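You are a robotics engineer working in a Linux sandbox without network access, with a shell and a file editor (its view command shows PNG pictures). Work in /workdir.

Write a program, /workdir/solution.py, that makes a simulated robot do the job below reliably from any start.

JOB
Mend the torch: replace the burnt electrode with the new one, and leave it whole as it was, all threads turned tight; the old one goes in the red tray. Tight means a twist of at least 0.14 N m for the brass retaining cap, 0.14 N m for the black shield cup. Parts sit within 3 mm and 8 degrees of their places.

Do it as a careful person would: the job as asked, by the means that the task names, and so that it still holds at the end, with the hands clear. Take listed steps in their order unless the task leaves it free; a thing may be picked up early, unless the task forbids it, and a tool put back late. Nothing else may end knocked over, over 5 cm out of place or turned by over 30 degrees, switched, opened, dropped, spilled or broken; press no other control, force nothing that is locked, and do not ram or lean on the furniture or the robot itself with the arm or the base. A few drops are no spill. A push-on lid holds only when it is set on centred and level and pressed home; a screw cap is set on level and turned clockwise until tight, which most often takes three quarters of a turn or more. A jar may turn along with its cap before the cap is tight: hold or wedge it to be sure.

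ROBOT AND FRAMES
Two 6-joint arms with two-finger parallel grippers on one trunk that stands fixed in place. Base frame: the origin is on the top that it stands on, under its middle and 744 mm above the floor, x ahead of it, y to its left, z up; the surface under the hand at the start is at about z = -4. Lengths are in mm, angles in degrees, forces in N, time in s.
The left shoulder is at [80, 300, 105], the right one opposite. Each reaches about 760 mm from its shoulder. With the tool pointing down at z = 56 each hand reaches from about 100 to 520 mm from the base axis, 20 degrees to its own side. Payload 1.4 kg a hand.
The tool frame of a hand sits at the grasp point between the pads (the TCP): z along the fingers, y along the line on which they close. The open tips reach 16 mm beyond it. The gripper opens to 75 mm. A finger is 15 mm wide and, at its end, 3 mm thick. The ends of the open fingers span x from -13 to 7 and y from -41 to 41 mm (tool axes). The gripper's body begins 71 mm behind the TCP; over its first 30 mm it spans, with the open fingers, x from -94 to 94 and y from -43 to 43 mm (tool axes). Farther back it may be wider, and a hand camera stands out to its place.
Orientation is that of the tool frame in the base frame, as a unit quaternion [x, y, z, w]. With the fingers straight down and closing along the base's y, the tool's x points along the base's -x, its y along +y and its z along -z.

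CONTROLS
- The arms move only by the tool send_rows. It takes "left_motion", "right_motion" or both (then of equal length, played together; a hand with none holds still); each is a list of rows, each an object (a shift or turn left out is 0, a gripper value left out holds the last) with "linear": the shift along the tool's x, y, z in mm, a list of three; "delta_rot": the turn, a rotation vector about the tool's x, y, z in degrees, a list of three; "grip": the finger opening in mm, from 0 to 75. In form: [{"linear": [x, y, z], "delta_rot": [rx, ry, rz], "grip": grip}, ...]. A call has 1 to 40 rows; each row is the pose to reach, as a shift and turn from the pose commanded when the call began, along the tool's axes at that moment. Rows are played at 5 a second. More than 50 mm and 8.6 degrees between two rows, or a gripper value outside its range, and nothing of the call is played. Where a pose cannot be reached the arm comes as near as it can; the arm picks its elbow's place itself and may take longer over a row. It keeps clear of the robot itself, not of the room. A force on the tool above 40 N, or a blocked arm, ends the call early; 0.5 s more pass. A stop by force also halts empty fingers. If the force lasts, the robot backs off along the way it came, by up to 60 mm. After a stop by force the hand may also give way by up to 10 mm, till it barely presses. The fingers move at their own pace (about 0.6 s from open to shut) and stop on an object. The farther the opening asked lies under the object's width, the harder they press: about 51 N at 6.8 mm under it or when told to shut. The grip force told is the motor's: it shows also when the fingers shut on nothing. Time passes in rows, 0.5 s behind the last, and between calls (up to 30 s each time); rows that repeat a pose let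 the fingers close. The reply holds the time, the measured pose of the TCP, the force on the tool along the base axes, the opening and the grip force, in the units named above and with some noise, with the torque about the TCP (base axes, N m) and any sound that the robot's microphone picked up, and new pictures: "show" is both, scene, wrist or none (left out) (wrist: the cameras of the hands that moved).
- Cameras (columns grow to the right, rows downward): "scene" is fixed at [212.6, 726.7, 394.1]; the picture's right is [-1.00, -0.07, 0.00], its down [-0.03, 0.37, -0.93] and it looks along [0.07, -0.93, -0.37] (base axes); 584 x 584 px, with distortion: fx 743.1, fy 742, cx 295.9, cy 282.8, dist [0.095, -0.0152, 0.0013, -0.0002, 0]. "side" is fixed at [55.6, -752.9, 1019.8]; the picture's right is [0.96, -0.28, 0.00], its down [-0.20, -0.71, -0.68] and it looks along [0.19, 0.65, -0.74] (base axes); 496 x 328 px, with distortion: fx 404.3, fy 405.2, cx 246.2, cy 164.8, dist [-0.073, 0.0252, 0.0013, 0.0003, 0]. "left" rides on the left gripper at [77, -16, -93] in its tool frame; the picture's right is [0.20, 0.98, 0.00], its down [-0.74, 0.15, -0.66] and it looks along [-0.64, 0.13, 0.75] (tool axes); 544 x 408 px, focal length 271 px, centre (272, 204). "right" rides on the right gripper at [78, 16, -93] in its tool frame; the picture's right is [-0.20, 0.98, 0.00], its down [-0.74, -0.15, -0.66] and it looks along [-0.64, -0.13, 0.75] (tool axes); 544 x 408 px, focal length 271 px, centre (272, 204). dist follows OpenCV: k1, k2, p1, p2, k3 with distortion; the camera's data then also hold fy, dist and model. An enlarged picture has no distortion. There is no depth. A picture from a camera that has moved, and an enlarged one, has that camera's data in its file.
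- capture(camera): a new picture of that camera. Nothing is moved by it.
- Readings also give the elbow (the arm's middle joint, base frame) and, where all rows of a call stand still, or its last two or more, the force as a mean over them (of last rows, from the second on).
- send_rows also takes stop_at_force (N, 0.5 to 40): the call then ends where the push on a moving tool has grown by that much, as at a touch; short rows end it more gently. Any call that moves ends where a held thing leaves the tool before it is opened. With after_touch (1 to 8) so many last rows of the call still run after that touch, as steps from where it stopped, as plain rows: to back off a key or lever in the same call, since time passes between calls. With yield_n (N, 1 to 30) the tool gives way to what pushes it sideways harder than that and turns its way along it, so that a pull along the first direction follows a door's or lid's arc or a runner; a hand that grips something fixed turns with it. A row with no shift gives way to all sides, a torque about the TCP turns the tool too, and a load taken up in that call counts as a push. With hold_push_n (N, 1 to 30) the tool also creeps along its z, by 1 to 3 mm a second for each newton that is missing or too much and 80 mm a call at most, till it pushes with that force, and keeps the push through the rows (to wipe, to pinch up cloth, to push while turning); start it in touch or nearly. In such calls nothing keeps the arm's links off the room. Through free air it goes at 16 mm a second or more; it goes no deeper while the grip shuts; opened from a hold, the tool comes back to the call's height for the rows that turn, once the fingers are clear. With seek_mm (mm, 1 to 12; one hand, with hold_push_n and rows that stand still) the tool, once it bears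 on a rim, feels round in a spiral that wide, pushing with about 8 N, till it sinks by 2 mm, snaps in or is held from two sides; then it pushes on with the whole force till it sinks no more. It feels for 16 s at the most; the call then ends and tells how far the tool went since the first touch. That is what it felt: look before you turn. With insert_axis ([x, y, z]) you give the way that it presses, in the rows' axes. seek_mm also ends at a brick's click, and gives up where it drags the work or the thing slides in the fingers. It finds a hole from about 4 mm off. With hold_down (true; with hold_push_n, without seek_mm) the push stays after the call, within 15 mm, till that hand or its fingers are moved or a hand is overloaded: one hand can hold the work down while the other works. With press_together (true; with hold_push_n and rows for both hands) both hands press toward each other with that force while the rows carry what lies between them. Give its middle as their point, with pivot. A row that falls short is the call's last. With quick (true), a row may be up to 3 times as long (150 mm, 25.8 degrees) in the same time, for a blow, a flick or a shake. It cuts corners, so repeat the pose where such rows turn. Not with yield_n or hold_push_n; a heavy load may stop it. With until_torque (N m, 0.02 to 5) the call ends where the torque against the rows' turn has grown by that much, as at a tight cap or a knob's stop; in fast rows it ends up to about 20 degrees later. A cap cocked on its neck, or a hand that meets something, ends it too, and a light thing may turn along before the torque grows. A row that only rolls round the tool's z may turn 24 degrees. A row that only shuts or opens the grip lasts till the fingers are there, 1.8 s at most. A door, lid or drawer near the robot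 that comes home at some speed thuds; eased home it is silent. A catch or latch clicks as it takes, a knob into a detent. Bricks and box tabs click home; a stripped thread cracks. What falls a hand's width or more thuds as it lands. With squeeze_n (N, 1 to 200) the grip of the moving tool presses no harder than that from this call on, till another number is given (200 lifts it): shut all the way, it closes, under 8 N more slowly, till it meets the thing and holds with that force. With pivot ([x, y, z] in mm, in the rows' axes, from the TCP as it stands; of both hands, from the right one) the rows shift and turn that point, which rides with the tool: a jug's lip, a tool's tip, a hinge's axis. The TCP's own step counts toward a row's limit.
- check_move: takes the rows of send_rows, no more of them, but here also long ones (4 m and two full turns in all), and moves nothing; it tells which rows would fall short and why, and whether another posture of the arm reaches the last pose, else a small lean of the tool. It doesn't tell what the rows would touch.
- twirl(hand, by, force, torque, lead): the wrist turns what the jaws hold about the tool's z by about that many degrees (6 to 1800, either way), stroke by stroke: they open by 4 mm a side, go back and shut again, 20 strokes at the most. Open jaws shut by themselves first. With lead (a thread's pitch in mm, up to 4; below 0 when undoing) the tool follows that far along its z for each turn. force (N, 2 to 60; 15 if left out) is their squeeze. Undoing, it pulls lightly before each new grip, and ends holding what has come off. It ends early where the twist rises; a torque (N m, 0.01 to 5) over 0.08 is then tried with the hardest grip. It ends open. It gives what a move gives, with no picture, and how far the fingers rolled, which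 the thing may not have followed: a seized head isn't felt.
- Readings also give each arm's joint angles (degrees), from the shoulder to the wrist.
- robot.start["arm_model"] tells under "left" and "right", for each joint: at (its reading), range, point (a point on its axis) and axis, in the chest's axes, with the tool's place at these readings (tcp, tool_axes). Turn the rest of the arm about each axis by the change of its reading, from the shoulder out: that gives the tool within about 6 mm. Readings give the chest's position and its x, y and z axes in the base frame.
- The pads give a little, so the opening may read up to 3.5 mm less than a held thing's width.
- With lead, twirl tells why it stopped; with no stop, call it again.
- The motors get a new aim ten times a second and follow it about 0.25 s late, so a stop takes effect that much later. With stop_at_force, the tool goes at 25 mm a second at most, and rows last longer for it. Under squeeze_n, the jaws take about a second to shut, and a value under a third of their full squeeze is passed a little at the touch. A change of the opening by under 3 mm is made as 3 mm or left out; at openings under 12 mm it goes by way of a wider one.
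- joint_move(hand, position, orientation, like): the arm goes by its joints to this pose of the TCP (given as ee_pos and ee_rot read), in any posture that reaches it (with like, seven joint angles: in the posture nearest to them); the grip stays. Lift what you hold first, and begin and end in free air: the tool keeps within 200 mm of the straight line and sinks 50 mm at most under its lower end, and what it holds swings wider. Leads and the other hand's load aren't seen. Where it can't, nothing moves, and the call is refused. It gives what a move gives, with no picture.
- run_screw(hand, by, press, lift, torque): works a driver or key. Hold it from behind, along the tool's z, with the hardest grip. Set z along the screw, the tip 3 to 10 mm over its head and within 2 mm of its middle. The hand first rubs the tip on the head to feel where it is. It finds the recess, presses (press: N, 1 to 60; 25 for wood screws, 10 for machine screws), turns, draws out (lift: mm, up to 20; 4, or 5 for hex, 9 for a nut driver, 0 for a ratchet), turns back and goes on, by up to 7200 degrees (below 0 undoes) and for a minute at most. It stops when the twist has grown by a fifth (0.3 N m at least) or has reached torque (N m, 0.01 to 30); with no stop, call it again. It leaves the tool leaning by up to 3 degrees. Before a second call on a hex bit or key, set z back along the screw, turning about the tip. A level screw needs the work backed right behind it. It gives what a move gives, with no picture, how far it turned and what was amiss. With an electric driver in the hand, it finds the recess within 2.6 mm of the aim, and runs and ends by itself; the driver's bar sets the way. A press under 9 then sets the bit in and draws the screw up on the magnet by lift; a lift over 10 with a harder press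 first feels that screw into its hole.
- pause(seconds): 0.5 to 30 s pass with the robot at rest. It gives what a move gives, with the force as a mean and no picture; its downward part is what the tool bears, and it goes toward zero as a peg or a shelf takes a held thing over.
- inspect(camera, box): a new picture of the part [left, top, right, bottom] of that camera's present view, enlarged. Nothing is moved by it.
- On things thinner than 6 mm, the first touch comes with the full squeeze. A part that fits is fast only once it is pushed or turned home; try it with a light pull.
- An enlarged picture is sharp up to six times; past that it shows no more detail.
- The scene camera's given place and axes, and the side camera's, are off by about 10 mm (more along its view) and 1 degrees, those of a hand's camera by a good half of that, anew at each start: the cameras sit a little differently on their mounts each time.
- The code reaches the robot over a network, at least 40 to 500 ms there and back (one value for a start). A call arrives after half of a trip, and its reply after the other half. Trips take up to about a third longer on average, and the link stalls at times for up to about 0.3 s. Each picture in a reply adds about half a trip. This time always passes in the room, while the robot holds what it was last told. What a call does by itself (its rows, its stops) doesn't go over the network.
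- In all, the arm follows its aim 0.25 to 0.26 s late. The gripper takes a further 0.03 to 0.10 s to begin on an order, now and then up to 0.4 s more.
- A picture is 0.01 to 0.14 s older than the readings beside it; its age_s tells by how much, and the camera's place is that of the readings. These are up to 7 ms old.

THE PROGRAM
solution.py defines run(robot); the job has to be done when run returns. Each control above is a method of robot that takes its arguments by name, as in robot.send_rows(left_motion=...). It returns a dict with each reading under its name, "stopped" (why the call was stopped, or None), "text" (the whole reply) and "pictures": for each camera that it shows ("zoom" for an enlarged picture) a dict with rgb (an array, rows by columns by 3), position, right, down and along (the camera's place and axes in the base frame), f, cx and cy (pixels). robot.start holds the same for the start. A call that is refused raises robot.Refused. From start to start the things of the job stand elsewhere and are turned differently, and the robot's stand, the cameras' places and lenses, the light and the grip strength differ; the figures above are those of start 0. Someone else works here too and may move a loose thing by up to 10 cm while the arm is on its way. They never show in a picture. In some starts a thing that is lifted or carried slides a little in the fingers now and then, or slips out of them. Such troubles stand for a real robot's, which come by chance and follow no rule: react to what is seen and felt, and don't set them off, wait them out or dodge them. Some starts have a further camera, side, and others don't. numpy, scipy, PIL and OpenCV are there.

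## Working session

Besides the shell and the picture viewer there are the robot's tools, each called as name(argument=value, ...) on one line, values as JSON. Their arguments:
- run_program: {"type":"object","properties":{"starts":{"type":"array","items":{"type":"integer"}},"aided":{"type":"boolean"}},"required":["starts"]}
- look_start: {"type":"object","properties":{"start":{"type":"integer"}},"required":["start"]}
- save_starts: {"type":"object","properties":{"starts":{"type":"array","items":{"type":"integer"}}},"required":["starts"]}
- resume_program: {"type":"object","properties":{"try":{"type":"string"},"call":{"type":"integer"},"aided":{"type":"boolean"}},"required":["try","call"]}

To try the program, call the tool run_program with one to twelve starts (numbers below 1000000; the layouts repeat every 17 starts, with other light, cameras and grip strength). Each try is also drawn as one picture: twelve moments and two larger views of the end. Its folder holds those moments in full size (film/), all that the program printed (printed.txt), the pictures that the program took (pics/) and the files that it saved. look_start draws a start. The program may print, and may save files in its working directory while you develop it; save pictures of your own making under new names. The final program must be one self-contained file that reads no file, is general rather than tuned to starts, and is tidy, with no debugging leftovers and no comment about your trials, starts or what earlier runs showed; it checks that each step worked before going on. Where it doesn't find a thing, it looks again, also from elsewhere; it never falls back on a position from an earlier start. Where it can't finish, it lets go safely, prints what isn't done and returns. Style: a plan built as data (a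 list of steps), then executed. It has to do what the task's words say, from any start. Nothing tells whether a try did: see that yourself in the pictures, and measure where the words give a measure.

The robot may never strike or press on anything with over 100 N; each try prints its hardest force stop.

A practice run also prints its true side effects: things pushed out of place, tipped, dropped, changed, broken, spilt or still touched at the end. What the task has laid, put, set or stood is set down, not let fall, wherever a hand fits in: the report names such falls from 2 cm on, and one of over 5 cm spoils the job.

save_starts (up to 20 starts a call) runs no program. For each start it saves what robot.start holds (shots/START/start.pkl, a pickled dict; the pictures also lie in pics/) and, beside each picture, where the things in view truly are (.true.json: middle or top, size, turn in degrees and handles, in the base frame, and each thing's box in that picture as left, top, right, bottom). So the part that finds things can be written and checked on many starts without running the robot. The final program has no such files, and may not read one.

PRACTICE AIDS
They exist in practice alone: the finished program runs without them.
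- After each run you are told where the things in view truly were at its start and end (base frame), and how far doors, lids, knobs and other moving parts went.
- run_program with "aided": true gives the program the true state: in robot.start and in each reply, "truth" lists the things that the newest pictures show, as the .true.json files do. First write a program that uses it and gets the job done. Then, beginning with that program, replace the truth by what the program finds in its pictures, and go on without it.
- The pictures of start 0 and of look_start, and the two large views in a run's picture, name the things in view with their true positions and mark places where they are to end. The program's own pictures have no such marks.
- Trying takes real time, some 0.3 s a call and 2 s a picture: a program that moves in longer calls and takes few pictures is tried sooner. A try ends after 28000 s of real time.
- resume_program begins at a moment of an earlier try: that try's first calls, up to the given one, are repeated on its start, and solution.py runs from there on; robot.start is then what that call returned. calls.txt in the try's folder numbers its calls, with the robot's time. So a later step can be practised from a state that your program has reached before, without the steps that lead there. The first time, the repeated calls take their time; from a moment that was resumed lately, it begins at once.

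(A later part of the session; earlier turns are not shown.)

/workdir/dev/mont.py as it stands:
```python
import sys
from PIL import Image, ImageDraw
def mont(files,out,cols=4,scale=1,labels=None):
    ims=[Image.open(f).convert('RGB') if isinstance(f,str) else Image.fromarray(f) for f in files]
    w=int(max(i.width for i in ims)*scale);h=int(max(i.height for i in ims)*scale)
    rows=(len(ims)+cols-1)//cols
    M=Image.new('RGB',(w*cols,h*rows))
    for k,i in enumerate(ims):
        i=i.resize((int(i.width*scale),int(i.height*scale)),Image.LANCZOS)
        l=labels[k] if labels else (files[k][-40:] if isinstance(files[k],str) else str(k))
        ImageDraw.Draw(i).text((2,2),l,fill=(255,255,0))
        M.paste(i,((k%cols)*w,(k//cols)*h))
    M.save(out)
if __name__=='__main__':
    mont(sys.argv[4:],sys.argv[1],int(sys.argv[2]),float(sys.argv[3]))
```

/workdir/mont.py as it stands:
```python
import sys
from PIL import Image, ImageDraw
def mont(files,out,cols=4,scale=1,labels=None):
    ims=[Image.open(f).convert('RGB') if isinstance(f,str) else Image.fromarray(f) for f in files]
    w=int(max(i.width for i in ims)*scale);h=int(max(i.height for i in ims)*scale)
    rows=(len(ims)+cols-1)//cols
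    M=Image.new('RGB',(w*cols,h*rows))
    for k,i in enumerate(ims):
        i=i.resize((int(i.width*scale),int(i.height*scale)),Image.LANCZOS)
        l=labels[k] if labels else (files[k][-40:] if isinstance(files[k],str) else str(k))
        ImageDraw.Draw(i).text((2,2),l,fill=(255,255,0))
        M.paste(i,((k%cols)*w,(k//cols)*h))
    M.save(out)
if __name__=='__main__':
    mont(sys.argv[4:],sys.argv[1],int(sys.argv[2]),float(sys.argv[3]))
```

```bash
cd /workdir && cat src/3_arm.py; cat dev/tips.py; cat dev/ed.py
```

```text
# ---------------------------------------------------------------------------------------- arms

JOINTS = [0, 1, 3, 4, 5, 6]
HAND_CENTRE = (-40, 0, -90)
# What calibration finds, and how large it may be: the turn and shift of the arm's foot, the
# offsets of the joints, their sag under the hand's weight, the turn and shift of the camera.
ERROR_SIZES = np.r_[1.5, 1.5, 8, 40, 40, 12, [3.0] * 6, [0.25] * 6, [0.7] * 3, [7.0] * 3]
ARM_SCATTER = np.diag([0.1, 0.1, 0.1, 0.3, 0.3, 0.3]) ** 2


def picture_pose(picture):
    axes = np.c_[picture['right'], picture['down'], picture['along']]
    return pose(Rotation.from_matrix(axes).as_matrix(), picture['position'])


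class Chain:
    """The kinematics by which the robot reckons its readings and its rows."""

    def __init__(self, model, chest):
        self.home = np.array(model['at'])[JOINTS]
        self.low, self.high = np.array(model['range'])[JOINTS].T + [[1], [-1]]
        self.points = to_world(chest, np.array(model['point'])[JOINTS])
        self.axes = unit(np.array(model['axis'])[JOINTS]) @ chest[:3, :3].T
        self.tool = chest @ pose(Rotation.from_matrix(np.transpose(model['tool_axes'])).as_matrix(), model['tcp'])
        self.twists = np.zeros((6, 4, 4))
        self.twists[:, :3, :3] = np.cross(np.eye(3), self.axes[:, None])
        self.twists[:, :3, 3] = np.cross(self.points, self.axes)

    def links(self, joints):
        turns = np.radians(joints - self.home)[:, None, None]
        steps = np.eye(4) + np.sin(turns) * self.twists + (1 - np.cos(turns)) * (self.twists @ self.twists)
        return np.array(list(itertools.accumulate(steps, np.matmul)))

    def forward(self, joints):
        return self.links(joints)[-1] @ self.tool

    def jacobian(self, joints, point=(0, 0, 0)):
        links = self.links(joints)
        axes = np.einsum('nij,nj->ni', links[:, :3, :3], self.axes)
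        origins = np.einsum('nij,nj->ni', links[:, :3, :3], self.points) + links[:, :3, 3]
        return np.c_[axes, np.radians(np.cross(axes, to_world(links[-1] @ self.tool, point) - origins))].T

    def solve(self, target, joints, forward):
        """The joint angles near the given ones that come nearest the target, and by what they miss it."""
        weights = np.array([2.0, 2, 2, 1, 1, 1])
        for _ in range(30):
            miss = difference(target, forward(joints)) * weights
            slopes = self.jacobian(joints) * weights[:, None]
            for _ in range(2):
                step = np.linalg.solve(slopes.T @ slopes + 0.01 * np.eye(6), slopes.T @ miss)
                slopes = slopes * ~np.where(step > 0, joints >= self.high, joints <= self.low)
            if abs(step).max() < 0.003:
                break
            joints = np.clip(joints + step * min(1, 30 / abs(step).max()), self.low, self.high)
        return joints, norm(miss)

    def clears_body(self, joints):
        """Whether the hand keeps off the arm's own foot and upper arm, and off the robot's mast."""
        links = self.links(joints)
        shoulder, elbow = to_world(links[0], self.points[1]), to_world(links[1], self.points[2])
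        bones = (self.points[0] * [1, 1, 0], shoulder), (shoulder, elbow), MAST_SPINE[:2], MAST_SPINE[1:]
        body = np.vstack([np.linspace(*ends, 12) for ends in bones])
        return hand_gaps(to_local(links[-1] @ self.tool, body), 50).min() > 52

    def angles_of(self, reading, joints):
        """Refines joint readings by a finer reading of the tool's pose."""
        for _ in range(2):
            miss = difference(reading, self.forward(joints))
            joints = joints + np.linalg.lstsq(self.jacobian(joints), miss, rcond=1e-3)[0]
        return joints


class Calibration:
    """Where tool and camera truly are at given joint readings, learnt from the camera's pictures."""

    def __init__(self, chain, mount):
        self.chain, self.mount = chain, mount
        self.errors = np.zeros(len(ERROR_SIZES))
        self.sightings, self.tips = [], []

    @property
    def foot(self):
        return displaced(np.eye(4), self.errors[:6], self.chain.points[0])

    def tool(self, joints):
        levers = self.chain.jacobian(joints, HAND_CENTRE)[5]
        return self.foot @ self.chain.forward(joints + self.errors[6:12] + self.errors[12:18] * levers)

    @property
    def true_mount(self):
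        return displaced(self.mount, self.errors[18:])

    def camera(self, joints):
        return self.tool(joints) @ self.true_mount

    def add_sighting(self, joints, fit):
        weight = np.linalg.cholesky(inv(fit.spread + ARM_SCATTER)).T
        self.sightings.append((joints, inv(self.camera(joints)) @ fit.pose, weight))

    def update(self, torch):
        def residuals(scaled):
            self.errors = scaled * ERROR_SIZES
            parts = [weight @ difference(self.camera(joints) @ seen, torch.pose, torch.middle)
                     for joints, seen, weight in self.sightings]
            for tip, direction in self.tips:
                local = to_local(self.true_mount, tip)
                parts.append((local[:2] - direction * local[2]) / 0.25)
            return np.concatenate([part / (1 + part @ part / 10) ** 0.4 for part in parts] + [scaled])

        self.errors = least_squares(residuals, self.errors / ERROR_SIZES, ftol=1e-4, max_nfev=25).x * ERROR_SIZES


class Arm:
    """Moves one hand in the bench frame and takes pictures with its camera."""

    def __init__(self, robot, hand):
        start = robot.start
        self.robot, self.hand, self.side = robot, hand, 1 if hand == 'left' else -1
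        self.chain = Chain(start['arm_model'][hand], pose(np.transpose(start['chest axes']), start['chest position']))
        self.model = Calibration(self.chain, None)
        self.lens, self.gains = None, np.ones(3, np.float32)
        self.load = self.grasp = None
        self.read(start)
        self.goal = self.joints

    def read(self, reply):
        self.reading = pose(Rotation.from_quat(reply[self.hand + '_ee_rot']).as_matrix(), reply[self.hand + '_ee_pos'])
        self.joints = self.chain.angles_of(self.reading, np.array(reply[self.hand + '_joint angles'])[JOINTS])
        self.opening, self.grip = reply[self.hand + '_gripper_width'], reply[self.hand + '_grip_force']
        self.force = np.array(reply[self.hand + '_ft_force'])
        self.twist = reply[self.hand + '_wrist_torque'][2]
        if self.load:
            self.load.pose = self.tool @ self.grasp

    @property
    def tool(self):
        return self.model.tool(self.joints)

    @property
    def shoulder(self):
        return to_world(self.model.foot, self.chain.points[0]) * [1, 1, 0]

    def heading(self, point):
        return bearing(point - self.shoulder)

    def distance(self, point):
        return norm((point - self.shoulder)[:2])

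    def solve(self, tool, near=None):
        """Joint angles for that pose of the tool and whether they reach it."""
        if near is None:
            near = self.chain.home.copy()
            home = self.heading(self.model.tool(near)[:3, 3])
            near[0] += (self.heading(tool[:3, 3]) - home) * self.chain.axes[0, 2]
        joints, miss = self.chain.solve(tool, near, self.model.tool)
        return joints, miss < 0.3 and self.chain.clears_body(joints)

    def play(self, path, opening=None, **options):
        """Goes through the joint angles, one a row, and comes to rest. False if it was stopped."""
        path = list(path) + [path[-1]] * 2
        for begin in range(0, len(path), 40):
            chunk, origin = path[begin:begin + 40], inv(self.chain.forward(self.goal))
            steps = [origin @ self.chain.forward(joints) for joints in chunk]
            grip = {} if opening is None else {'grip': float(opening)}
            rows = [{'linear': step[:3, 3].tolist(), 'delta_rot': turn_vector(step[:3, :3]).tolist(), **grip}
                    for step in steps]
            reply = self.robot.send_rows(**{self.hand + '_motion': rows}, **options)
            self.read(reply)
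            lag = norm(difference(self.reading, self.chain.forward(chunk[-1]))[3:])
            given_up = reply['stopped'] or (lag > 20 and norm(self.force) < 12)
            self.goal = self.joints if given_up else chunk[-1]
            self.check_load()
            if given_up or lag > 20:
                return False
        return True

    def check_load(self):
        if self.load and self.grip < 5:
            self.read(self.robot.pause(seconds=1))
        if self.load and self.opening < 4:
            part, self.load = self.load, None
            part.astray = True
            raise Setback(f'the {part.name} has slipped out of the fingers')

    def sweep(self, stops, opening=None):
        """Goes by the joints through free air, from one set of angles to the next."""
        path = []
        for start, end in zip([self.goal] + stops, stops):
            frames = [self.chain.forward(joints) for joints in np.linspace(start, end, 13)]
            steps = np.array([difference(*pair) for pair in zip(frames, frames[1:])]).reshape(12, 2, 3)
            count = int(12 * (norm(steps, axis=2) / [7, 30]).max() + 0.99)
            path += list(np.linspace(start, end, count + 1)[1:])
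        if not self.play(path or stops[-1:], opening):
            raise Setback(f'the {self.hand} arm was stopped on its way')

    def follow(self, tools, **options):
        path = [self.goal]
        for tool in tools:
            path.append(self.solve(tool, path[-1])[0])
        return self.play(path[1:], **options)

    def push(self, tool, pace=12, **options):
        """Moves the command straight to that pose, wherever the hand itself has got to."""
        start = self.model.tool(self.goal)
        change = difference(tool, start)
        count = int(max(norm(change[:3]) / 6, norm(change[3:]) / pace)) + 1
        return self.follow([displaced(start, change * (k + 1) / count) for k in range(count)], **options)

    def move(self, tool, within=3.0, **options):
        """Moves straight through free air, making up for the soft joints' lag until it is there."""
        for gain in (1, 0.8, 0.5):
            self.goal = self.goal + gain * (self.joints - self.goal)
            if not self.push(tool, **options):
                break
            miss = difference(tool, self.tool)
            if norm(miss) < within:
                return
            if norm(miss[3:]) > 9:
                break
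        if norm(difference(tool, self.tool)) > 4:
            raise Setback(f'the {self.hand} hand was held up')

    def lower(self, tool):
        """Feels its way down to a little under that pose; tells how far over it the hand came to bear."""
        start, rest = self.model.tool(self.goal), self.force[2]
        height = self.tool[2, 3]
        drop = height - tool[2, 3]
        for depth in np.r_[np.linspace(0, drop - 1, int(max(drop, 0) / 4) + 2)[1:], drop + 1.5, drop + 3, drop + 5]:
            free = self.push(shifted(start, -UP * depth), pace=3)
            lag = depth - (height - self.tool[2, 3])
            if not free:
                break
            if lag > 1.8 and self.force[2] - rest > 3:
                self.push(shifted(start, -UP * (depth - lag + 1)), pace=3)
                break
        return self.tool[2, 3] - tool[2, 3]

    def shut(self, part, squeeze):
        self.play([self.goal], opening=0, squeeze_n=squeeze)
        if not 0.6 * part.width < self.opening < part.width + 2.5:
            raise Setback(f'the fingers shut to {self.opening:.0f} mm, not on the {part.name}')

    def release(self, opening):
        self.load = None
        self.play([self.goal], opening=opening)

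    def picture(self, point=None, radius=None):
        """The whole picture, or one enlarged on the ball of that radius round the point."""
        if point is None:
            picture = self.lens = self.robot.capture(camera=self.hand)['pictures'][self.hand]
        else:
            picture = self.robot.inspect(camera=self.hand, box=self.box(point, radius))['pictures']['zoom']
        if self.model.mount is None:
            self.model.mount = inv(self.reading) @ picture_pose(picture)
        joints = self.chain.angles_of(picture_pose(picture) @ inv(self.model.mount), self.joints)
        return {**picture, 'joints': joints, 'opening': self.opening}

    def box(self, point, radius):
        size = np.array(self.lens['rgb'].shape[1::-1])
        local = to_local(self.model.camera(self.joints), point)
        scale = self.lens['f'] / max(local[2], 30)
        half = size / 2 * np.clip(2 * radius * scale * norm(local) / max(local[2], 30) / size[1], 1 / 6, 1)
        middle = np.clip(local[:2] * scale + [self.lens['cx'], self.lens['cy']], half, size - half)
        return np.r_[middle - half, middle + half].round().astype(int).tolist()

    def view(self, picture, *in_sight):
        hands = [(self.model.tool(picture['joints']), picture['opening'])]
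        hands += [(arm.tool, arm.opening) for arm in in_sight]
        return View(picture, self.gains, self.model.camera(picture['joints']), hands)


exec(open('/workdir/dev/lib.py').read())
ims=[];lab=[]
def survey(R):
    class Rb: start=R.D['start']
    J=Job(Rb);P={'left':([],[]),'right':([],[])}
    for n,(nm,kw,r) in enumerate(R.rec[:44],1):
        for a in J.arms:
            if a.hand+'_ee_pos' in r: a.read(r)
        if nm in('capture','inspect'):
            a=J.arms[kw['camera']=='right'];p=list(r['pictures'].values())[0]
            if a.model.mount is None: a.model.mount=inv(a.reading)@picture_pose(p)
            P[a.hand][nm=='inspect'].append({**p,'rgb':R.rgb(n),'joints':a.chain.angles_of(picture_pose(p)@inv(a.model.mount),a.joints),'opening':a.opening})
    for a in J.arms: a.gains=white_balance(P[a.hand][0])
    return J,P
if __name__=='__main__':
  out=[]
  for d in sorted(sum([glob.glob('/workdir/runs/%s*'%a) for a in sys.argv[1:]],[])):
    R=Run(d);J,P=survey(R);o=[]
    for a in J.arms:
        F=[(p,list(find_fingertips(a.view(p),a.model.tool(p['joints']),p['opening']))) for p in P[a.hand][1]];n=sum(len(f) for p,f in F);o.append(str(n))
        if n<int(os.environ.get('N',6)):
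            for p,f in F:
                v=a.view(p);im=np.clip(v.rgb,0,255).astype(np.uint8);im[...,2][v.shade('finger')>.5]=200
                for t,u in f: cv2.circle(im,tuple((u*v.focal+v.centre).astype(int)),8,(255,0,0),2)
                ims.append(im);lab.append(d[-2:]+a.hand)
    out.append(d.split('start')[1]+':'+'/'.join(o))
  print(*out)
  if ims: mont(ims[:16],'/workdir/v/a.png',4,.55,lab[:16])
def sub(f,a,b):
    f={'g':'src/1_geometry.py','v':'src/2_vision.py','a':'src/3_arm.py','b':'src/4_bench.py','j':'src/5_job.py','h':'dev/hook.py'}.get(f,f)
    s=open('/workdir/'+f).read();assert s.count(a)==1,(f,a,s.count(a));open('/workdir/'+f,'w').write(s.replace(a,b))
```

```bash
cd /workdir && cat src/5_job.py
```

```text
# ----------------------------------------------------------------------------------------- job

CARRY_SQUEEZE = 25
CLEARANCE = 20
OVER_LOOSE_THINGS = 75
STROKE = 100
LEAD = 1.4
TIGHT = 0.35
AWKWARD = 15
# Cost and tilt of the ways to put the old electrode down.
WAYS_INTO_TRAY = ((0, 90), (0.5, 70), (1.5, 50), (7, 0))
TRIES = 6


def stretch(arm, frame):
    """A cost for working far from the middle of the arm's reach."""
    return ((arm.distance(frame[:3, 3]) - 280) / 120) ** 2


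class Job(Bench):
    """The steps of the work."""

    # Choosing grasps and places.

    def rise(self, part, frame):
        """How far a part must go up from that pose to be free to travel."""
        return self.stack_top(part) + CLEARANCE - frame[2, 3] if self.on_torch(frame) else OVER_LOOSE_THINGS

    def hover(self, part, frame, tool):
        """The pose over a grasp at which the fingers, and the part if they hold it, are free to travel."""
        top = to_world(frame, part.cloud)[:, 2].max()
        return shifted(tool, UP * max(self.rise(part, frame), top + CLEARANCE + TIPS - tool[2, 3]))

    def cost(self, arm, part, frame, tool, obstacles):
        """How awkward it is to hold the part in that pose with the tool in that one; inf if impossible."""
        scraping = 4 * max(0, -lowest_point(tool, part.opening))
        if scraping > 30:
            return np.inf
        joints, reached = arm.solve(tool)
        hover = self.hover(part, frame, tool)
        gaps = np.r_[self.gaps(obstacles, tool, part.opening), self.gaps(obstacles, hover, part.opening)]
        touching = np.sum(gaps <= 0) + 3 * np.sum(self.gaps(obstacles, tool, part.width) <= 0)
        if not reached or touching > 10 or not arm.solve(hover, joints)[1]:
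            return np.inf
        sight = np.linspace(to_world(tool, arm.model.true_mount[:3, 3]), to_world(frame, part.middle), 10)[1:7]
        crowding = max(0, 18 - gaps.min()) / 3 + 5 * np.log1p(np.sum(gaps < 0.5) + 3 * touching)
        hiding = max(0, 12 - obstacles.query(sight)[0].min()) / 3
        room = np.minimum(joints - arm.chain.low, arm.chain.high - joints).min()
        contortion = max(0, 10 - room) / 2 + abs(joints[5]) / 60 + max(0, 140 - lean(tool)) / 8
        mishaps = sum(norm(difference(tool, old)[:5] / [12, 12, 12, 25, 25]) < 1 for old in self.mishaps)
        return scraping + crowding + hiding + contortion + stretch(arm, frame) + 4 * mishaps

    def grasps(self, arm, part, frame):
        """Poses of the tool that grip the part, each with a cost for its slant."""
        point = to_world(frame, part.grip_point)
        if abs(frame[2, 2]) > 0.95:
            slants = [(arm.heading(point) + heading, pitch, abs(pitch - 20) / 10)
                      for heading in range(-105, 106, 15) for pitch in (10, 20, 30, 40)]
        else:
            slants = [(bearing(frame[:3, 2] * side) + 90 * part.by_ends, pitch, abs(pitch) / 40 + 3 * part.by_ends)
                      for side in (1, -1) for pitch in range(-40, 41, 10)]
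        for heading, pitch, cost in slants:
            rotation = aim(heading, pitch)
            tool = pose(rotation, point - rotation @ PAD)
            lift = max(0, 1 - lowest_point(tool, part.opening))
            if lift < 6:
                yield shifted(tool, UP * lift), cost

    @staticmethod
    def spins(arm, grasp, frame):
        """That pose of a part, spun about its axis in the ways that might suit the grasp."""
        if abs(frame[2, 2]) > 0.95:
            headings = arm.heading(frame[:3, 3]) + np.array(sorted(range(-120, 121, 20), key=abs))
            pairs = [(toward(heading + 90), grasp[1]) for heading in headings]
        else:
            pairs = [(-UP, grasp[2])]
        return [frame @ pose(turn(UP * (bearing(wanted @ frame[:3, :3]) - bearing(held))), 0) for wanted, held in pairs]

    def placing(self, arm, part, grasp, targets, obstacles):
        """Of the targets (cost, pose) the best for a part in that grasp, with the cost of holding it there."""
        best = np.inf, None
        for cost, frame in sorted(targets, key=first):
            if cost + stretch(arm, frame) < best[0]:
                for rank, spun in enumerate(self.spins(arm, grasp, frame)):
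                    if cost + stretch(arm, frame) + rank / 8 < best[0]:
                        best = min(best, (cost + self.cost(arm, part, spun, spun @ inv(grasp), obstacles), spun), key=first)
        return best

    def free_places(self, part, count=40):
        """Targets on the table with room for the part, cheaper near the torch and away from other things."""
        places = self.table.data[::3]
        room = cKDTree(self.obstacles(part).data[:, :2]).query(places[:, :2])[0] - part.radius
        costs = np.maximum(45 - room, 0) / 5 + norm((places - self.torch.centre)[:, :2], axis=1) / 70
        tall = cKDTree(self.clutter[self.clutter[:, 2] > 100, :2])
        costs += np.maximum(160 - tall.query(places[:, :2])[0], 0) / 25
        for other in self.parts:
            if other is not part and not other.astray and not self.on_torch(other.pose):
                costs += np.maximum(65 + part.height / 2 - norm((places - other.centre)[:, :2], axis=1), 0) / 20
        costs[(room < 15) | (places[:, 0] < places[0, 0] + 60)] = np.inf
        targets, tilt = [], 112 if lean(part.pose) > 135 else part.lying
        for _ in range(count):
            place = places[np.argmin(costs)]
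            targets += part.ways_to_rest(place, costs.min(), 0) + part.ways_to_rest(place, costs.min() + 10, tilt)
            costs[norm(places - place, axis=1) < 190 / count ** 0.5] = np.inf
        return targets

    def choose_grasp(self, part, frame, targets, obstacles, onward):
        """The least cost, the arm and the tool's pose to take the part from that pose to one of the targets.

        onward keeps what it costs to reach these targets, by arm and by the part's angle in the hand.
        """
        best = np.inf, None, None
        for arm in self.by_distance(frame[:3, 3]):
            for tool, slant in self.grasps(arm, part, frame):
                grasp = inv(tool) @ frame
                key = arm, *np.round(12 * grasp[:3, 2])
                if key not in onward:
                    onward[key] = self.placing(arm, part, grasp, targets, obstacles)[0]
                cost = slant + onward[key]
                if cost + stretch(arm, frame) < best[0]:
                    best = min(best, (cost + self.cost(arm, part, frame, tool, obstacles), arm, tool), key=first)
        return best

    def stopovers(self, part, targets):
        """Where to lay a part so that it can be taken to a target with ease; empty if it need not be.

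        A part that lies along something is to be taken there by its ends.
        """
        obstacles, onward = self.obstacles(part), {}
        direct = self.choose_grasp(part, part.pose, targets, obstacles, onward)[0]
        if direct < AWKWARD:
            return []
        options = [(cost / 3 + self.choose_grasp(part, frame, targets, obstacles, onward)[0], frame)
                   for cost, frame in self.free_places(part, 8)]
        across = self.choose_grasp(part, part.pose, options, obstacles, {})[0]
        part.by_ends = 60 < lean(part.pose) < 125
        part.by_ends &= self.choose_grasp(part, part.pose, options, obstacles, {})[0] < min(across, direct)
        return options if part.by_ends or across < direct else []

    # Handling.

    def track(self, arm, part, views):
        """Measures a part again as the hand closes in on it. The first look must find it, unless it is hidden."""
        if self.on_torch(part.pose):
            fit, needed = self.measure_on_torch(part, part.pose), True
        else:
            views.append(self.look(arm, part.centre, max(part.radius, part.height / 2) + 18))
            slack = STANDING if lean(part.pose) < 8 else FALLEN
            fit = self.measure(part, views[-1:], part.pose, slack)
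            if len(views) > 1 and fit.quality > 0.55:
                both = self.measure(part, views, fit.pose, slack, search=1)
                fit = both if both.quality > 0.7 else fit
            fit.pose = views[-1].above_table(part, fit.pose)
            in_sight = sum(len(piece[1]) for piece in views[-1].outlines(part, part.pose, self.known(part, self.tray)))
            needed = len(views) == 1 and in_sight > 25
        if fit.quality > 0.55:
            part.pose = fit.pose
        elif needed:
            part.astray = True
            raise Setback(f'the {part.name} is not where it was')

    def holder(self, part):
        return next((arm for arm in self.arms if arm.load is part), None)

    def pick(self, part, targets):
        """Takes the part up and returns the arm that holds it."""
        if self.holder(part):
            return self.holder(part)
        cost, arm, tool = self.choose_grasp(part, part.pose, targets, self.obstacles(part), {})
        if cost == np.inf:
            part.astray = True
            raise Setback(f'the {part.name} cannot be gripped where it is')
        offset, views = tool[:3, 3] - to_world(part.pose, part.grip_point), []
        self.bring(arm, self.hover(part, part.pose, tool), part.opening)
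        for within in (3.0, 0.7)[self.on_torch(part.pose):]:
            self.track(arm, part, views)
            tool = pose(tool[:3, :3], to_world(part.pose, part.grip_point) + offset)
            arm.move(shifted(tool, UP * 6 * (within > 1)), within, pace=12 if cost < AWKWARD else 4)
        part.astray = not self.on_torch(part.pose)
        arm.shut(part, CARRY_SQUEEZE)
        part.astray = False
        grasp = inv(arm.tool) @ part.pose
        squaring = turn_vector(swing(grasp[:3, 2], unit(grasp[:3, 2] * [1, part.by_ends, 1])))
        centring = to_world(grasp, part.grip_point) * [0, -1, 0]
        arm.load, arm.grasp = part, displaced(grasp, np.r_[squaring, centring], part.grip_point)
        lift = self.hover(part, part.pose, tool)[2, 3] - tool[2, 3]
        if not arm.push(shifted(arm.model.tool(arm.goal), UP * lift), pace=6):
            arm.release(part.opening)
            raise Setback(f'the {part.name} does not come up')
        return arm

    def fetch(self, part, targets):
        """Takes the part up for one of the targets, first turning it on the table if it lies badly."""
        if not self.holder(part):
            part.by_ends = False
            stopovers = self.stopovers(part, targets)
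            if stopovers:
                arm = self.pick(part, stopovers)
                self.set_down(arm, self.carry(arm, stopovers))
                part.by_ends = False
        return self.pick(part, targets)

    def check_grasp(self, arm):
        """Measures how the load lies in the fingers, over the torch."""
        fit = self.measure_on_torch(arm.load, *arm.load.slides())
        if fit.quality > 0.55:
            arm.load.pose, arm.grasp = fit.pose, inv(arm.tool) @ fit.pose

    def carry(self, arm, targets):
        """Brings the load over the best target; returns that in the heading which suits the arm."""
        part = arm.load
        cost, target = self.placing(arm, part, arm.grasp, targets, self.obstacles(part))
        if cost == np.inf:
            raise Setback(f'the {part.name} cannot be brought to its place')
        self.bring(arm, self.hover(part, target, target @ inv(arm.grasp)))
        return target

    def let_go(self, arm):
        part = arm.load
        arm.release(part.opening)
        arm.move(self.hover(part, part.pose, arm.tool))

    def set_down(self, arm, target):
        """Sets the load down on the table or in the tray and sees that it stays there."""
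        part = arm.load
        fit = self.measure_loose(part, [self.look(arm, part.centre, part.height / 2 + 22)], part.slides())
        if fit.quality > 0.65 and norm(difference(fit.pose, part.pose, part.middle)[3:]) > 3:
            arm.grasp = inv(arm.tool) @ fit.pose
        tool = target @ inv(arm.grasp)
        arm.move(shifted(tool, UP * (9 if fit.quality > 0.8 else 20)))
        arm.lower(tool)
        self.let_go(arm)
        if lean(target) < 1:
            self.track(arm, part, [])
        else:
            self.search(part)

    def locate(self, part):
        """Makes sure that the part's pose is known, looking on the torch first if it went astray."""
        last, arm = part.pose, self.by_distance(self.torch.centre)[0]
        lost_high_up = part.astray and last is not None and last[2, 3] > 50
        if lost_high_up and self.face(arm, self.torch.centre, 0, 20, 0, 45, 165):
            perches = [displaced(self.seat(part), np.r_[tilt * toward(heading), UP * height], part.middle / 3)
                       for tilt, step in ((0, 360), (15, 72), (42, 45)) for heading in range(0, 360, step)
                       for height in np.arange(0, self.stack_top(part) - part.seat, 10)]
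            fit = self.measure_on_torch(part, *perches)
            part.astray = fit.quality < 0.75
            part.pose = last if part.astray else fit.pose
        if part.astray:
            self.search(part)

    # Threads.

    def thread_tool(self, arm, part, roll, rise=0.0):
        place = self.seat(part, screwed=True)[:3, 3] + UP * (part.hold + PAD[2] + rise)
        return pose(aim(arm.heading(place), 0, roll), place)

    def straddle(self, part):
        """Brings the open fingers of the better placed arm straight down round a threaded part."""
        arm = min(self.arms, key=lambda arm: (not arm.solve(self.thread_tool(arm, part, 0, 3))[1],
                                              arm.distance(self.torch.centre)))
        tool = self.thread_tool(arm, part, 0)
        self.bring(arm, shifted(tool, UP * (self.stack_top(None) + CLEARANCE + TIPS - tool[2, 3])), part.opening)
        arm.move(arm.model.tool(arm.solve(tool)[0]))
        return arm

    def roll(self, arm, part, start, end, rise=(0, 0), **options):
        count = int(abs(end - start) / 7.5) + 2
        return arm.follow([self.thread_tool(arm, part, *step)
                           for step in np.linspace((start, rise[0]), (end, rise[1]), count)], **options)

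    def present_roll(self, arm):
        return bearing(aim(arm.heading(self.torch.centre), 0).T @ arm.model.tool(arm.goal)[:3, 0])

    def regrip(self, arm, part, roll, squeeze):
        arm.release(part.opening)
        arm.goal = arm.joints
        if not self.roll(arm, part, self.present_roll(arm), roll):
            raise Setback(f'the open fingers met something round the {part.name}')
        arm.move(self.thread_tool(arm, part, roll), within=1.0)
        arm.shut(part, squeeze)

    def leave_thread(self, arm, part):
        """Lets go, draws back and returns how far over its screwed-down place the part is."""
        arm.release(part.opening)
        self.roll(arm, part, self.present_roll(arm), 0)
        place = to_world(self.torch.pose, UP * (self.stack_top(None) + CLEARANCE + TIPS))
        arm.move(pose(aim(arm.heading(place), 20), place))
        self.track(arm, part, [])
        return part.pose[2, 3] - part.seat

    @staticmethod
    def comes_up(arm):
        """Pulls lightly at what the fingers grip and puts it back."""
        held, height = arm.model.tool(arm.goal), arm.tool[2, 3]
        arm.push(shifted(held, 6 * UP), pace=3)
        risen = arm.tool[2, 3] - height
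        arm.push(held, pace=3)
        return risen > 3.2

    def unscrew(self, part):
        """Undoes the part stroke by stroke. Once off its thread it is not turned again, lest it jam."""
        if self.holder(part) or not self.on_torch(part.pose):
            return
        arm = self.straddle(part)
        lead, free = LEAD * 2 * STROKE / 360, False
        for _ in range(10):
            self.regrip(arm, part, STROKE, 35)
            free = self.comes_up(arm)
            if free:
                break
            self.roll(arm, part, STROKE, -STROKE, (0, lead))
        part.pose = self.seat(part)
        if self.leave_thread(arm, part) < part.thread - 1.5 or not free:
            raise Setback(f'the {part.name} is still on its thread')
        self.axis = part.centre[:2]

    def wrench(self, arm, part, friction):
        """Turns on degree by degree with a firm grip; tells whether the twist reached the aim."""
        self.regrip(arm, part, -60, 45)
        twists = [0]
        for roll in range(-59, -10):
            arm.push(self.thread_tool(arm, part, roll))
            twists.append(arm.twist - friction)
            if twists[-1] > TIGHT + 0.1 or np.mean(twists[-2:]) > TIGHT:
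                return True
            if len(twists) > 12 and max(twists) < 0.12:
                return False
        return np.median(twists[-20:]) > 0.6 * TIGHT

    def tighten(self, part):
        arm = self.straddle(part)
        lead, tight, idling = LEAD * 2 * STROKE / 360, False, [0]
        for stroke in range(10):
            self.regrip(arm, part, -STROKE, 18)
            ran = self.roll(arm, part, -STROKE, STROKE, (-1.2, -1.2 - lead), until_torque=0.15)
            if ran and stroke < 5:
                idling.append(max(arm.twist, 0))
            elif self.wrench(arm, part, np.median(idling)):
                tight = True
                break
        part.pose = self.seat(part, screwed=True)
        if self.leave_thread(arm, part) > 1.5 or not tight:
            raise Setback(f'the {part.name} is not screwed down tight')

    # Moving parts.

    def set_aside(self, part):
        if self.on_torch(part.pose) or self.holder(part):
            arm = self.pick(part, self.free_places(part))
            for _ in range(4):
                target = self.carry(arm, self.free_places(part))
                if self.still_bare(arm, target[:3, 3], part.radius + 30):
                    break
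            self.set_down(arm, target)

    def in_tray(self, part):
        return not self.holder(part) and (abs(to_local(self.tray.pose, part.centre)) < TRAY_INSIDE).all()

    def discard(self, part):
        self.locate(self.tray)
        if not self.in_tray(part):
            floor = np.r_[self.tray.centre[:2], TRAY_FLOOR]
            targets = [target for way in WAYS_INTO_TRAY for target in part.ways_to_rest(floor, *way)]
            arm = self.fetch(part, targets)
            target = self.carry(arm, targets)
            self.track(arm, self.tray, [])
            self.set_down(arm, target)
        if not self.in_tray(part):
            raise Setback(f'the {part.name} is not in the tray')

    def revisit_tray(self, part):
        self.search(self.tray)
        self.search(part)

    def seated(self, part, frame):
        miss = frame[:3, 3] - self.seat(part)[:3, 3]
        return norm(miss[:2]) < 2.5 and -part.thread - 1.8 < miss[2] < 1.8 and lean(frame) < 7

    def mount(self, part):
        if not self.holder(part) and self.seated(part, part.pose):
            return
        arm = self.fetch(part, [(0, self.seat(part))])
        seat = self.carry(arm, [(0, self.seat(part))])
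        mouth = self.stack_top(part) - seat[2, 3]
        self.check_grasp(arm)
        arm.move(shifted(seat @ inv(arm.grasp), UP * (mouth + 9)))
        for miss in [0 * UP] * 3 + [toward(heading) for heading in (0, 180, 90, 270, 45, 225)]:
            self.check_grasp(arm)
            if self.seated(part, part.pose):
                break
            tool, height = shifted(seat @ inv(arm.grasp), miss), min(part.pose[2, 3] - seat[2, 3], mouth)
            for gap in (5, 2.5):
                arm.move(shifted(tool, UP * (height + gap)), within=0.7)
            arm.lower(tool)
        else:
            raise Setback(f'the {part.name} does not go onto its seat')
        self.let_go(arm)
        self.track(arm, part, [])
        if not self.seated(part, part.pose):
            raise Setback(f'the {part.name} did not stay on its seat')

    def finish(self):
        if self.torch.pose is not None:
            for arm in sorted(self.arms, key=lambda arm: arm.side * (arm.tool[1, 3] - self.torch.centre[1])):
                self.rest(arm)

    def recover(self):
        """Draws the hands straight up from whatever they were doing."""
        for arm in self.arms:
            if arm.tool[2, 3] < 160:
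                if not arm.load:
                    arm.release(min(75, arm.opening + 12))
                arm.goal = arm.joints
                arm.sweep([self.raised(arm, arm.tool, height) for height in np.linspace(arm.tool[2, 3], 175, 5)[1:]])

    def put_down(self):
        """Frees the hands; what they held is to be looked at afresh."""
        for arm in self.arms:
            part = arm.load
            if part:
                self.set_aside(part)
                part.astray = True

    def attempt(self, text, subject, actions):
        """Carries out a step of the plan, beginning it again after a setback; tells whether it worked."""
        subjects = {**self.things, **{arm.hand: arm for arm in self.arms}}
        self.mishaps = []
        for attempt in range(TRIES):
            try:
                if attempt:
                    self.recover()
                if attempt > 1:
                    self.put_down()
                for action in actions:
                    action(self, *([subjects[subject]] if subject else []))
                return True
            except (Setback, self.arms[0].robot.Refused) as trouble:
                print(f'While trying to {text}: {trouble}')
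                self.mishaps += [arm.tool for arm in self.arms]
        return False


PLAN = [
    ('look over the table', None, [Job.survey]),
    ('calibrate the left arm', 'left', [Job.calibrate]),
    ('calibrate the right arm', 'right', [Job.calibrate]),
    ('map the table', None, [Job.map_table]),
    ('find the tray', 'tray', [Job.locate]),
    ('find the new electrode', 'new', [Job.locate]),
    ('map the table round them', None, [Job.map_table]),
    ('take the shield cup off', 'cup', [Job.locate, Job.unscrew, Job.set_aside]),
    ('take the retaining cap off', 'cap', [Job.locate, Job.unscrew, Job.set_aside]),
    ('take the nozzle off', 'nozzle', [Job.locate, Job.set_aside]),
    ('take the swirl ring off', 'ring', [Job.locate, Job.set_aside]),
    ('put the burnt electrode in the tray', 'burnt', [Job.locate, Job.discard]),
    ('put the new electrode in', 'new', [Job.locate, Job.mount]),
    ('put the swirl ring on', 'ring', [Job.locate, Job.mount]),
    ('put the nozzle on', 'nozzle', [Job.locate, Job.mount]),
    ('screw the retaining cap on', 'cap', [Job.locate, Job.mount, Job.tighten]),
    ('screw the shield cup on', 'cup', [Job.locate, Job.mount, Job.tighten]),
    ('see that the burnt electrode is in the tray', 'burnt', [Job.revisit_tray, Job.discard]),
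]
CLOSING = [
    ('put down what the hands hold', None, [Job.recover, Job.put_down]),
    ('take the hands clear', None, [Job.finish]),
]


def run(robot):
    job = Job(robot)
    undone = list(itertools.dropwhile(lambda step: job.attempt(*step), PLAN))
    undone += [step for step in CLOSING if not job.attempt(*step)]
    print('Not done: ' + '; '.join(step[0] for step in undone) if undone else 'The torch is mended.')
```

```bash
cd /workdir && ls runs | tail -12; ls runs/024*41*; ls runs/024*41*/film | head -3; cat dev/lib.py; cat dev/hook.py | head -80
```

```text
023_start22
023_start27
024_start33
024_start34
024_start35
024_start36
024_start37
024_start38
024_start39
024_start40
024_start41
024_start42
calls.txt
film
film.png
log.pkl
log.txt
pics
printed.txt
solution.py
00_0s.png
01_33s.png
02_77s.png
import sys,pickle,glob,time,os;sys.path.insert(0,'/workdir/dev')
from PIL import Image
for f in sorted(glob.glob('/workdir/src/[1-9]_*.py')): exec(compile(open(f).read(),f,'exec'))
from mont import mont
np.set_printoptions(precision=2,suppress=True,linewidth=200)
class Run:
    def __init__(s,name):
        a,_,b=name.partition('_');s.dir=f'/workdir/runs/{int(a):03d}_start{b}' if not name.startswith(('/','runs')) else name
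        s.D=pickle.load(open(s.dir+'/log.pkl','rb'));s.meas=s.D['meas'] or [];s.rec=s.D['rec']
        fs=sorted([f for f in glob.glob(s.dir+'/pics/*.png') if '/000_' not in f],key=lambda f:int(os.path.basename(f).split('_')[0]))
        ns=[i+1 for i,r in enumerate(s.rec) if r[0] in('inspect','capture')];s.files=dict(zip(ns,fs[len(fs)-len(ns):]))
    def rgb(s,n): return np.array(Image.open(s.files[n]).convert('RGB'))
    def views(s,m):
        out=[]
        for (p,g,c,h),cam in m['views']:
            v=View({**p,'rgb':s.rgb(p['n'])},g,c,h);v.camera=cam;v.n=p['n'];out.append(v)
        return out
    def others(s,m,TH):
        for k,T in m['others'].items(): TH[k].pose=T
        return [TH[k] for k in m['others']]
def draw(v,th,T,others=(),crop=False):
    im=np.clip(v.rgb,0,255).astype(np.uint8);k=1;o0=np.zeros(2)
    if crop:
        c=to_world(T,th.middle);r=(max(th.radius,th.height/2)*1.25+6)*v.focal/v.depth(c);k=150/r;o0=v.project(c)-r
        im=cv2.warpAffine(im,np.array([[k,0,-k*o0[0]],[0,k,-k*o0[1]]]),(300,300))
    for c,P,N,_ in v.outlines(th,T,others):
        o=v.edge_offsets(c,P,N,1.3)
        for u,x in zip((v.project(P)-o0)*k,o): cv2.circle(im,tuple(int(round(a)) for a in u),1,(0,255,255) if abs(x)<.5 else (255,0,255),-1)
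    return im[::-1,::-1]


# ======================= development hook (not part of the final program)
import pickle as _pk, time as _time, traceback as _tb, builtins as _bi
np.set_printoptions(precision=1, suppress=True, linewidth=220)
_S = dict(log=[], rec=[], truth={}, n=0, fits=0, job=None, clock=0, depth=0, t0=None, img={})
def _L(*a):
    _S['log'].append('[%d %.0fs] ' % (_S['n'], _S['clock']) + ' ' * _S['depth'] + ' '.join(('%.2f' % x if isinstance(x, (float, np.floating)) else str(x)) for x in a))
def print(*a): _L('!!', *a); _S.setdefault('out', []).append('[%d] ' % _S['n'] + ' '.join(map(str, a))[:110])
class _Rob:
    def __init__(s, r): s.r = r; s.start = r.start; s.Refused = r.Refused; s.note(r.start)
    def note(s, rep):
        for t in rep.get('truth') or []:
            if 'centre' not in t: continue
            _S['truth'][t['name']] = (t, _S['n'])
            if t['name'] == 'black shield cup' and _S['t0'] is None: _S['t0'] = t
    def __getattr__(s, name):
        def call(**kw):
            _S['n'] += 1
            rep = getattr(s.r, name)(**kw); s.note(rep); _S['clock'] = rep.get('clock', _S['clock'])
            keep = dict(rep); keep['pictures'] = {k: {**p, 'rgb': None} for k, p in (rep.get('pictures') or {}).items()}
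            for p in (rep.get('pictures') or {}).values(): p['n'] = _S['n']
            _S['rec'].append((name, {k: (v if 'motion' not in k else len(v)) for k, v in kw.items()}, keep))
            extra = [l for l in rep.get('text', '').split('\n') if l and not l.startswith(('left', 'right', 'chest', 'clock', 'hardest', 'stops so'))]
            if name == 'send_rows' and (rep['stopped'] or extra): _L('   ROBOT', rep['stopped'], str(extra)[:200])
            return rep
        return call
_NAMES = {'burnt electrode': 'burnt electrode', 'new electrode': 'new electrode', 'swirl ring': 'cream swirl ring', 'nozzle': 'copper torch nozzle', 'retaining cap': 'brass retaining cap', 'shield cup': 'black shield cup', 'red tray': 'red tray'}
def _rel(p): return np.array(p) - _S['job'].torch.pose[:3, 3]
def _true(thing):
    t, n = _S['truth'].get(_NAMES.get(thing.name), (None, 0)); t0 = _S['t0']
    if t is None or t0 is None: return ''
    d = (bearing(_S['job'].torch.pose[:3, 0]) - t0['yaw'] + 90) % 180 - 90
    return 'TRUE@%d %s tilt %s' % (n, turn(UP * d) @ (np.array(t['centre']) - t0['centre']) + [0, 0, 96], t['tilt'])
def _draw(v, th, T, others):
    im = np.clip(v.rgb, 0, 255).astype(np.uint8)
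    for c, P, N, _ in v.outlines(th, T, others):
        for u, x in zip(v.project(P), v.edge_offsets(c, P, N, 1.3)): cv2.circle(im, tuple(int(round(a)) for a in u), 1, (0, 255, 255) if abs(x) < .6 else (255, 0, 255), -1)
    return im[::-1, ::-1]
def _wrap(cls, name, after=None, before=None):
    f = getattr(cls, name)
    def g(*a, **k):
        if before: before(*a, **k)
        r = f(*a, **k)
        if after: after(r, *a, **k)
        return r
    setattr(cls, name, g)
_wrap(View, '__init__', lambda r, s, p, g, c, h, *a: s.__dict__.update(n=p.get('n'), args=({**p, 'rgb': None}, g, c, h)))
def _save(s, th, views, T, **kw):
    others = s.known(th, s.tray) if th in s.things.values() else []
    _S.setdefault('meas', []).append(dict(thing=[k for k, t in {**s.things, 'whole torch': s.whole_torch}.items() if t is th][0], views=[(v.args, v.camera) for v in views], T=T, n=_S['n'],
        others={k: t.pose for k, t in s.things.items() if t in others}, **kw))
def _m(f, s, th, views, guess, slack, **k):
    if _S.get('quiet'): return
    if th is s.torch and f.quality > .7 and norm(difference(f.pose, guess, th.middle)[3:]) < 2.5: return
    _L('measure', th.name, [v.n for v in views], 'q', f.quality, 'at', _rel(to_world(f.pose, th.middle)), 'lean', lean(f.pose), 'd', difference(f.pose, guess, th.middle), _true(th))
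    _save(s, th, views, f.pose, guess=guess, slack=slack, q=f.quality)
_wrap(Bench, 'measure', _m)
def _ml(f, s, th, views, guesses): _S['quiet'] = 0; _m(f, s, th, views, guesses[0], LOOSE)
_wrap(Bench, 'measure_loose', _ml, lambda *a: _S.__setitem__('quiet', 1))
_wrap(Bench, 'look', lambda v, s, *a, **k: _S.__setitem__('views', _S.get('views', [])[-1:] + [v]))
def _e(r, s, th, p):
    _L('examine', th.name, _rel(p), r, *([_rel(th.centre), 'lean', lean(th.pose)] if r else []), _true(th))
    _save(s, th, _S.get('views', []), th.pose if r else pose(LEVEL, p - th.middle), guess=None, slack=None, q=float(r))
_wrap(Bench, 'examine', _e)
def _lo(r, a, tool): _L('lower ->', r, 'F', a.force, 'side', difference(a.tool, tool)[3:5])
_wrap(Arm, 'lower', _lo)
_wrap(Arm, 'shut', lambda r, a, p, q: _L('shut', a.hand, p.name, a.opening, 'F', a.force) if q == CARRY_SQUEEZE else None)
def _mv(r, a, tool, within=3.0, **k):
    if within < 1: _L('move', _S['n'] - _S['n0'], 'calls, miss', difference(a.tool, tool))
_wrap(Arm, 'move', _mv, lambda *a, **k: _S.__setitem__('n0', _S['n']))
_wrap(Job, 'choose_grasp', lambda r, s, p, f, *a: _L('grasp', p.name, 'cost', r[0], *([r[1].hand, 'q', r[1].solve(r[2])[0], 'pitch', 180 - lean(r[2])] if r[1] else [])) if f is p.pose else None)
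_wrap(Job, 'carry', lambda r, s, a, t: _L('carried to', _rel(r[:3, 3]), 'q', a.joints))
_wrap(Job, 'wrench', lambda r, s, a, p, f: _L('wrench', r, f, [x[2][a.hand + '_wrist_torque'][2] for x in _S['rec'][_S['w0'] + 2:]]), lambda *a: _S.__setitem__('w0', len(_S['rec'])))
_wrap(Job, 'roll', lambda r, s, a, p, x, y, *z, **k: _L('stroke', r, 'roll', s.present_roll(a), 'z', a.tool[2, 3], 'F', a.force, 'M', a.twist, 'w', a.opening) if z else None)
_wrap(Bench, 'still_bare', lambda r, s, a, p, q: _L('bare', r, _rel(p)))
_FAULT = ''
def _inject(arm, s, part, targets):
    rng = _S.setdefault('rng', np.random.default_rng(int(abs(s.torch.pose[0, 3]) * 100)))
    over = norm(part.centre[:2] - s.axis) < 20
```

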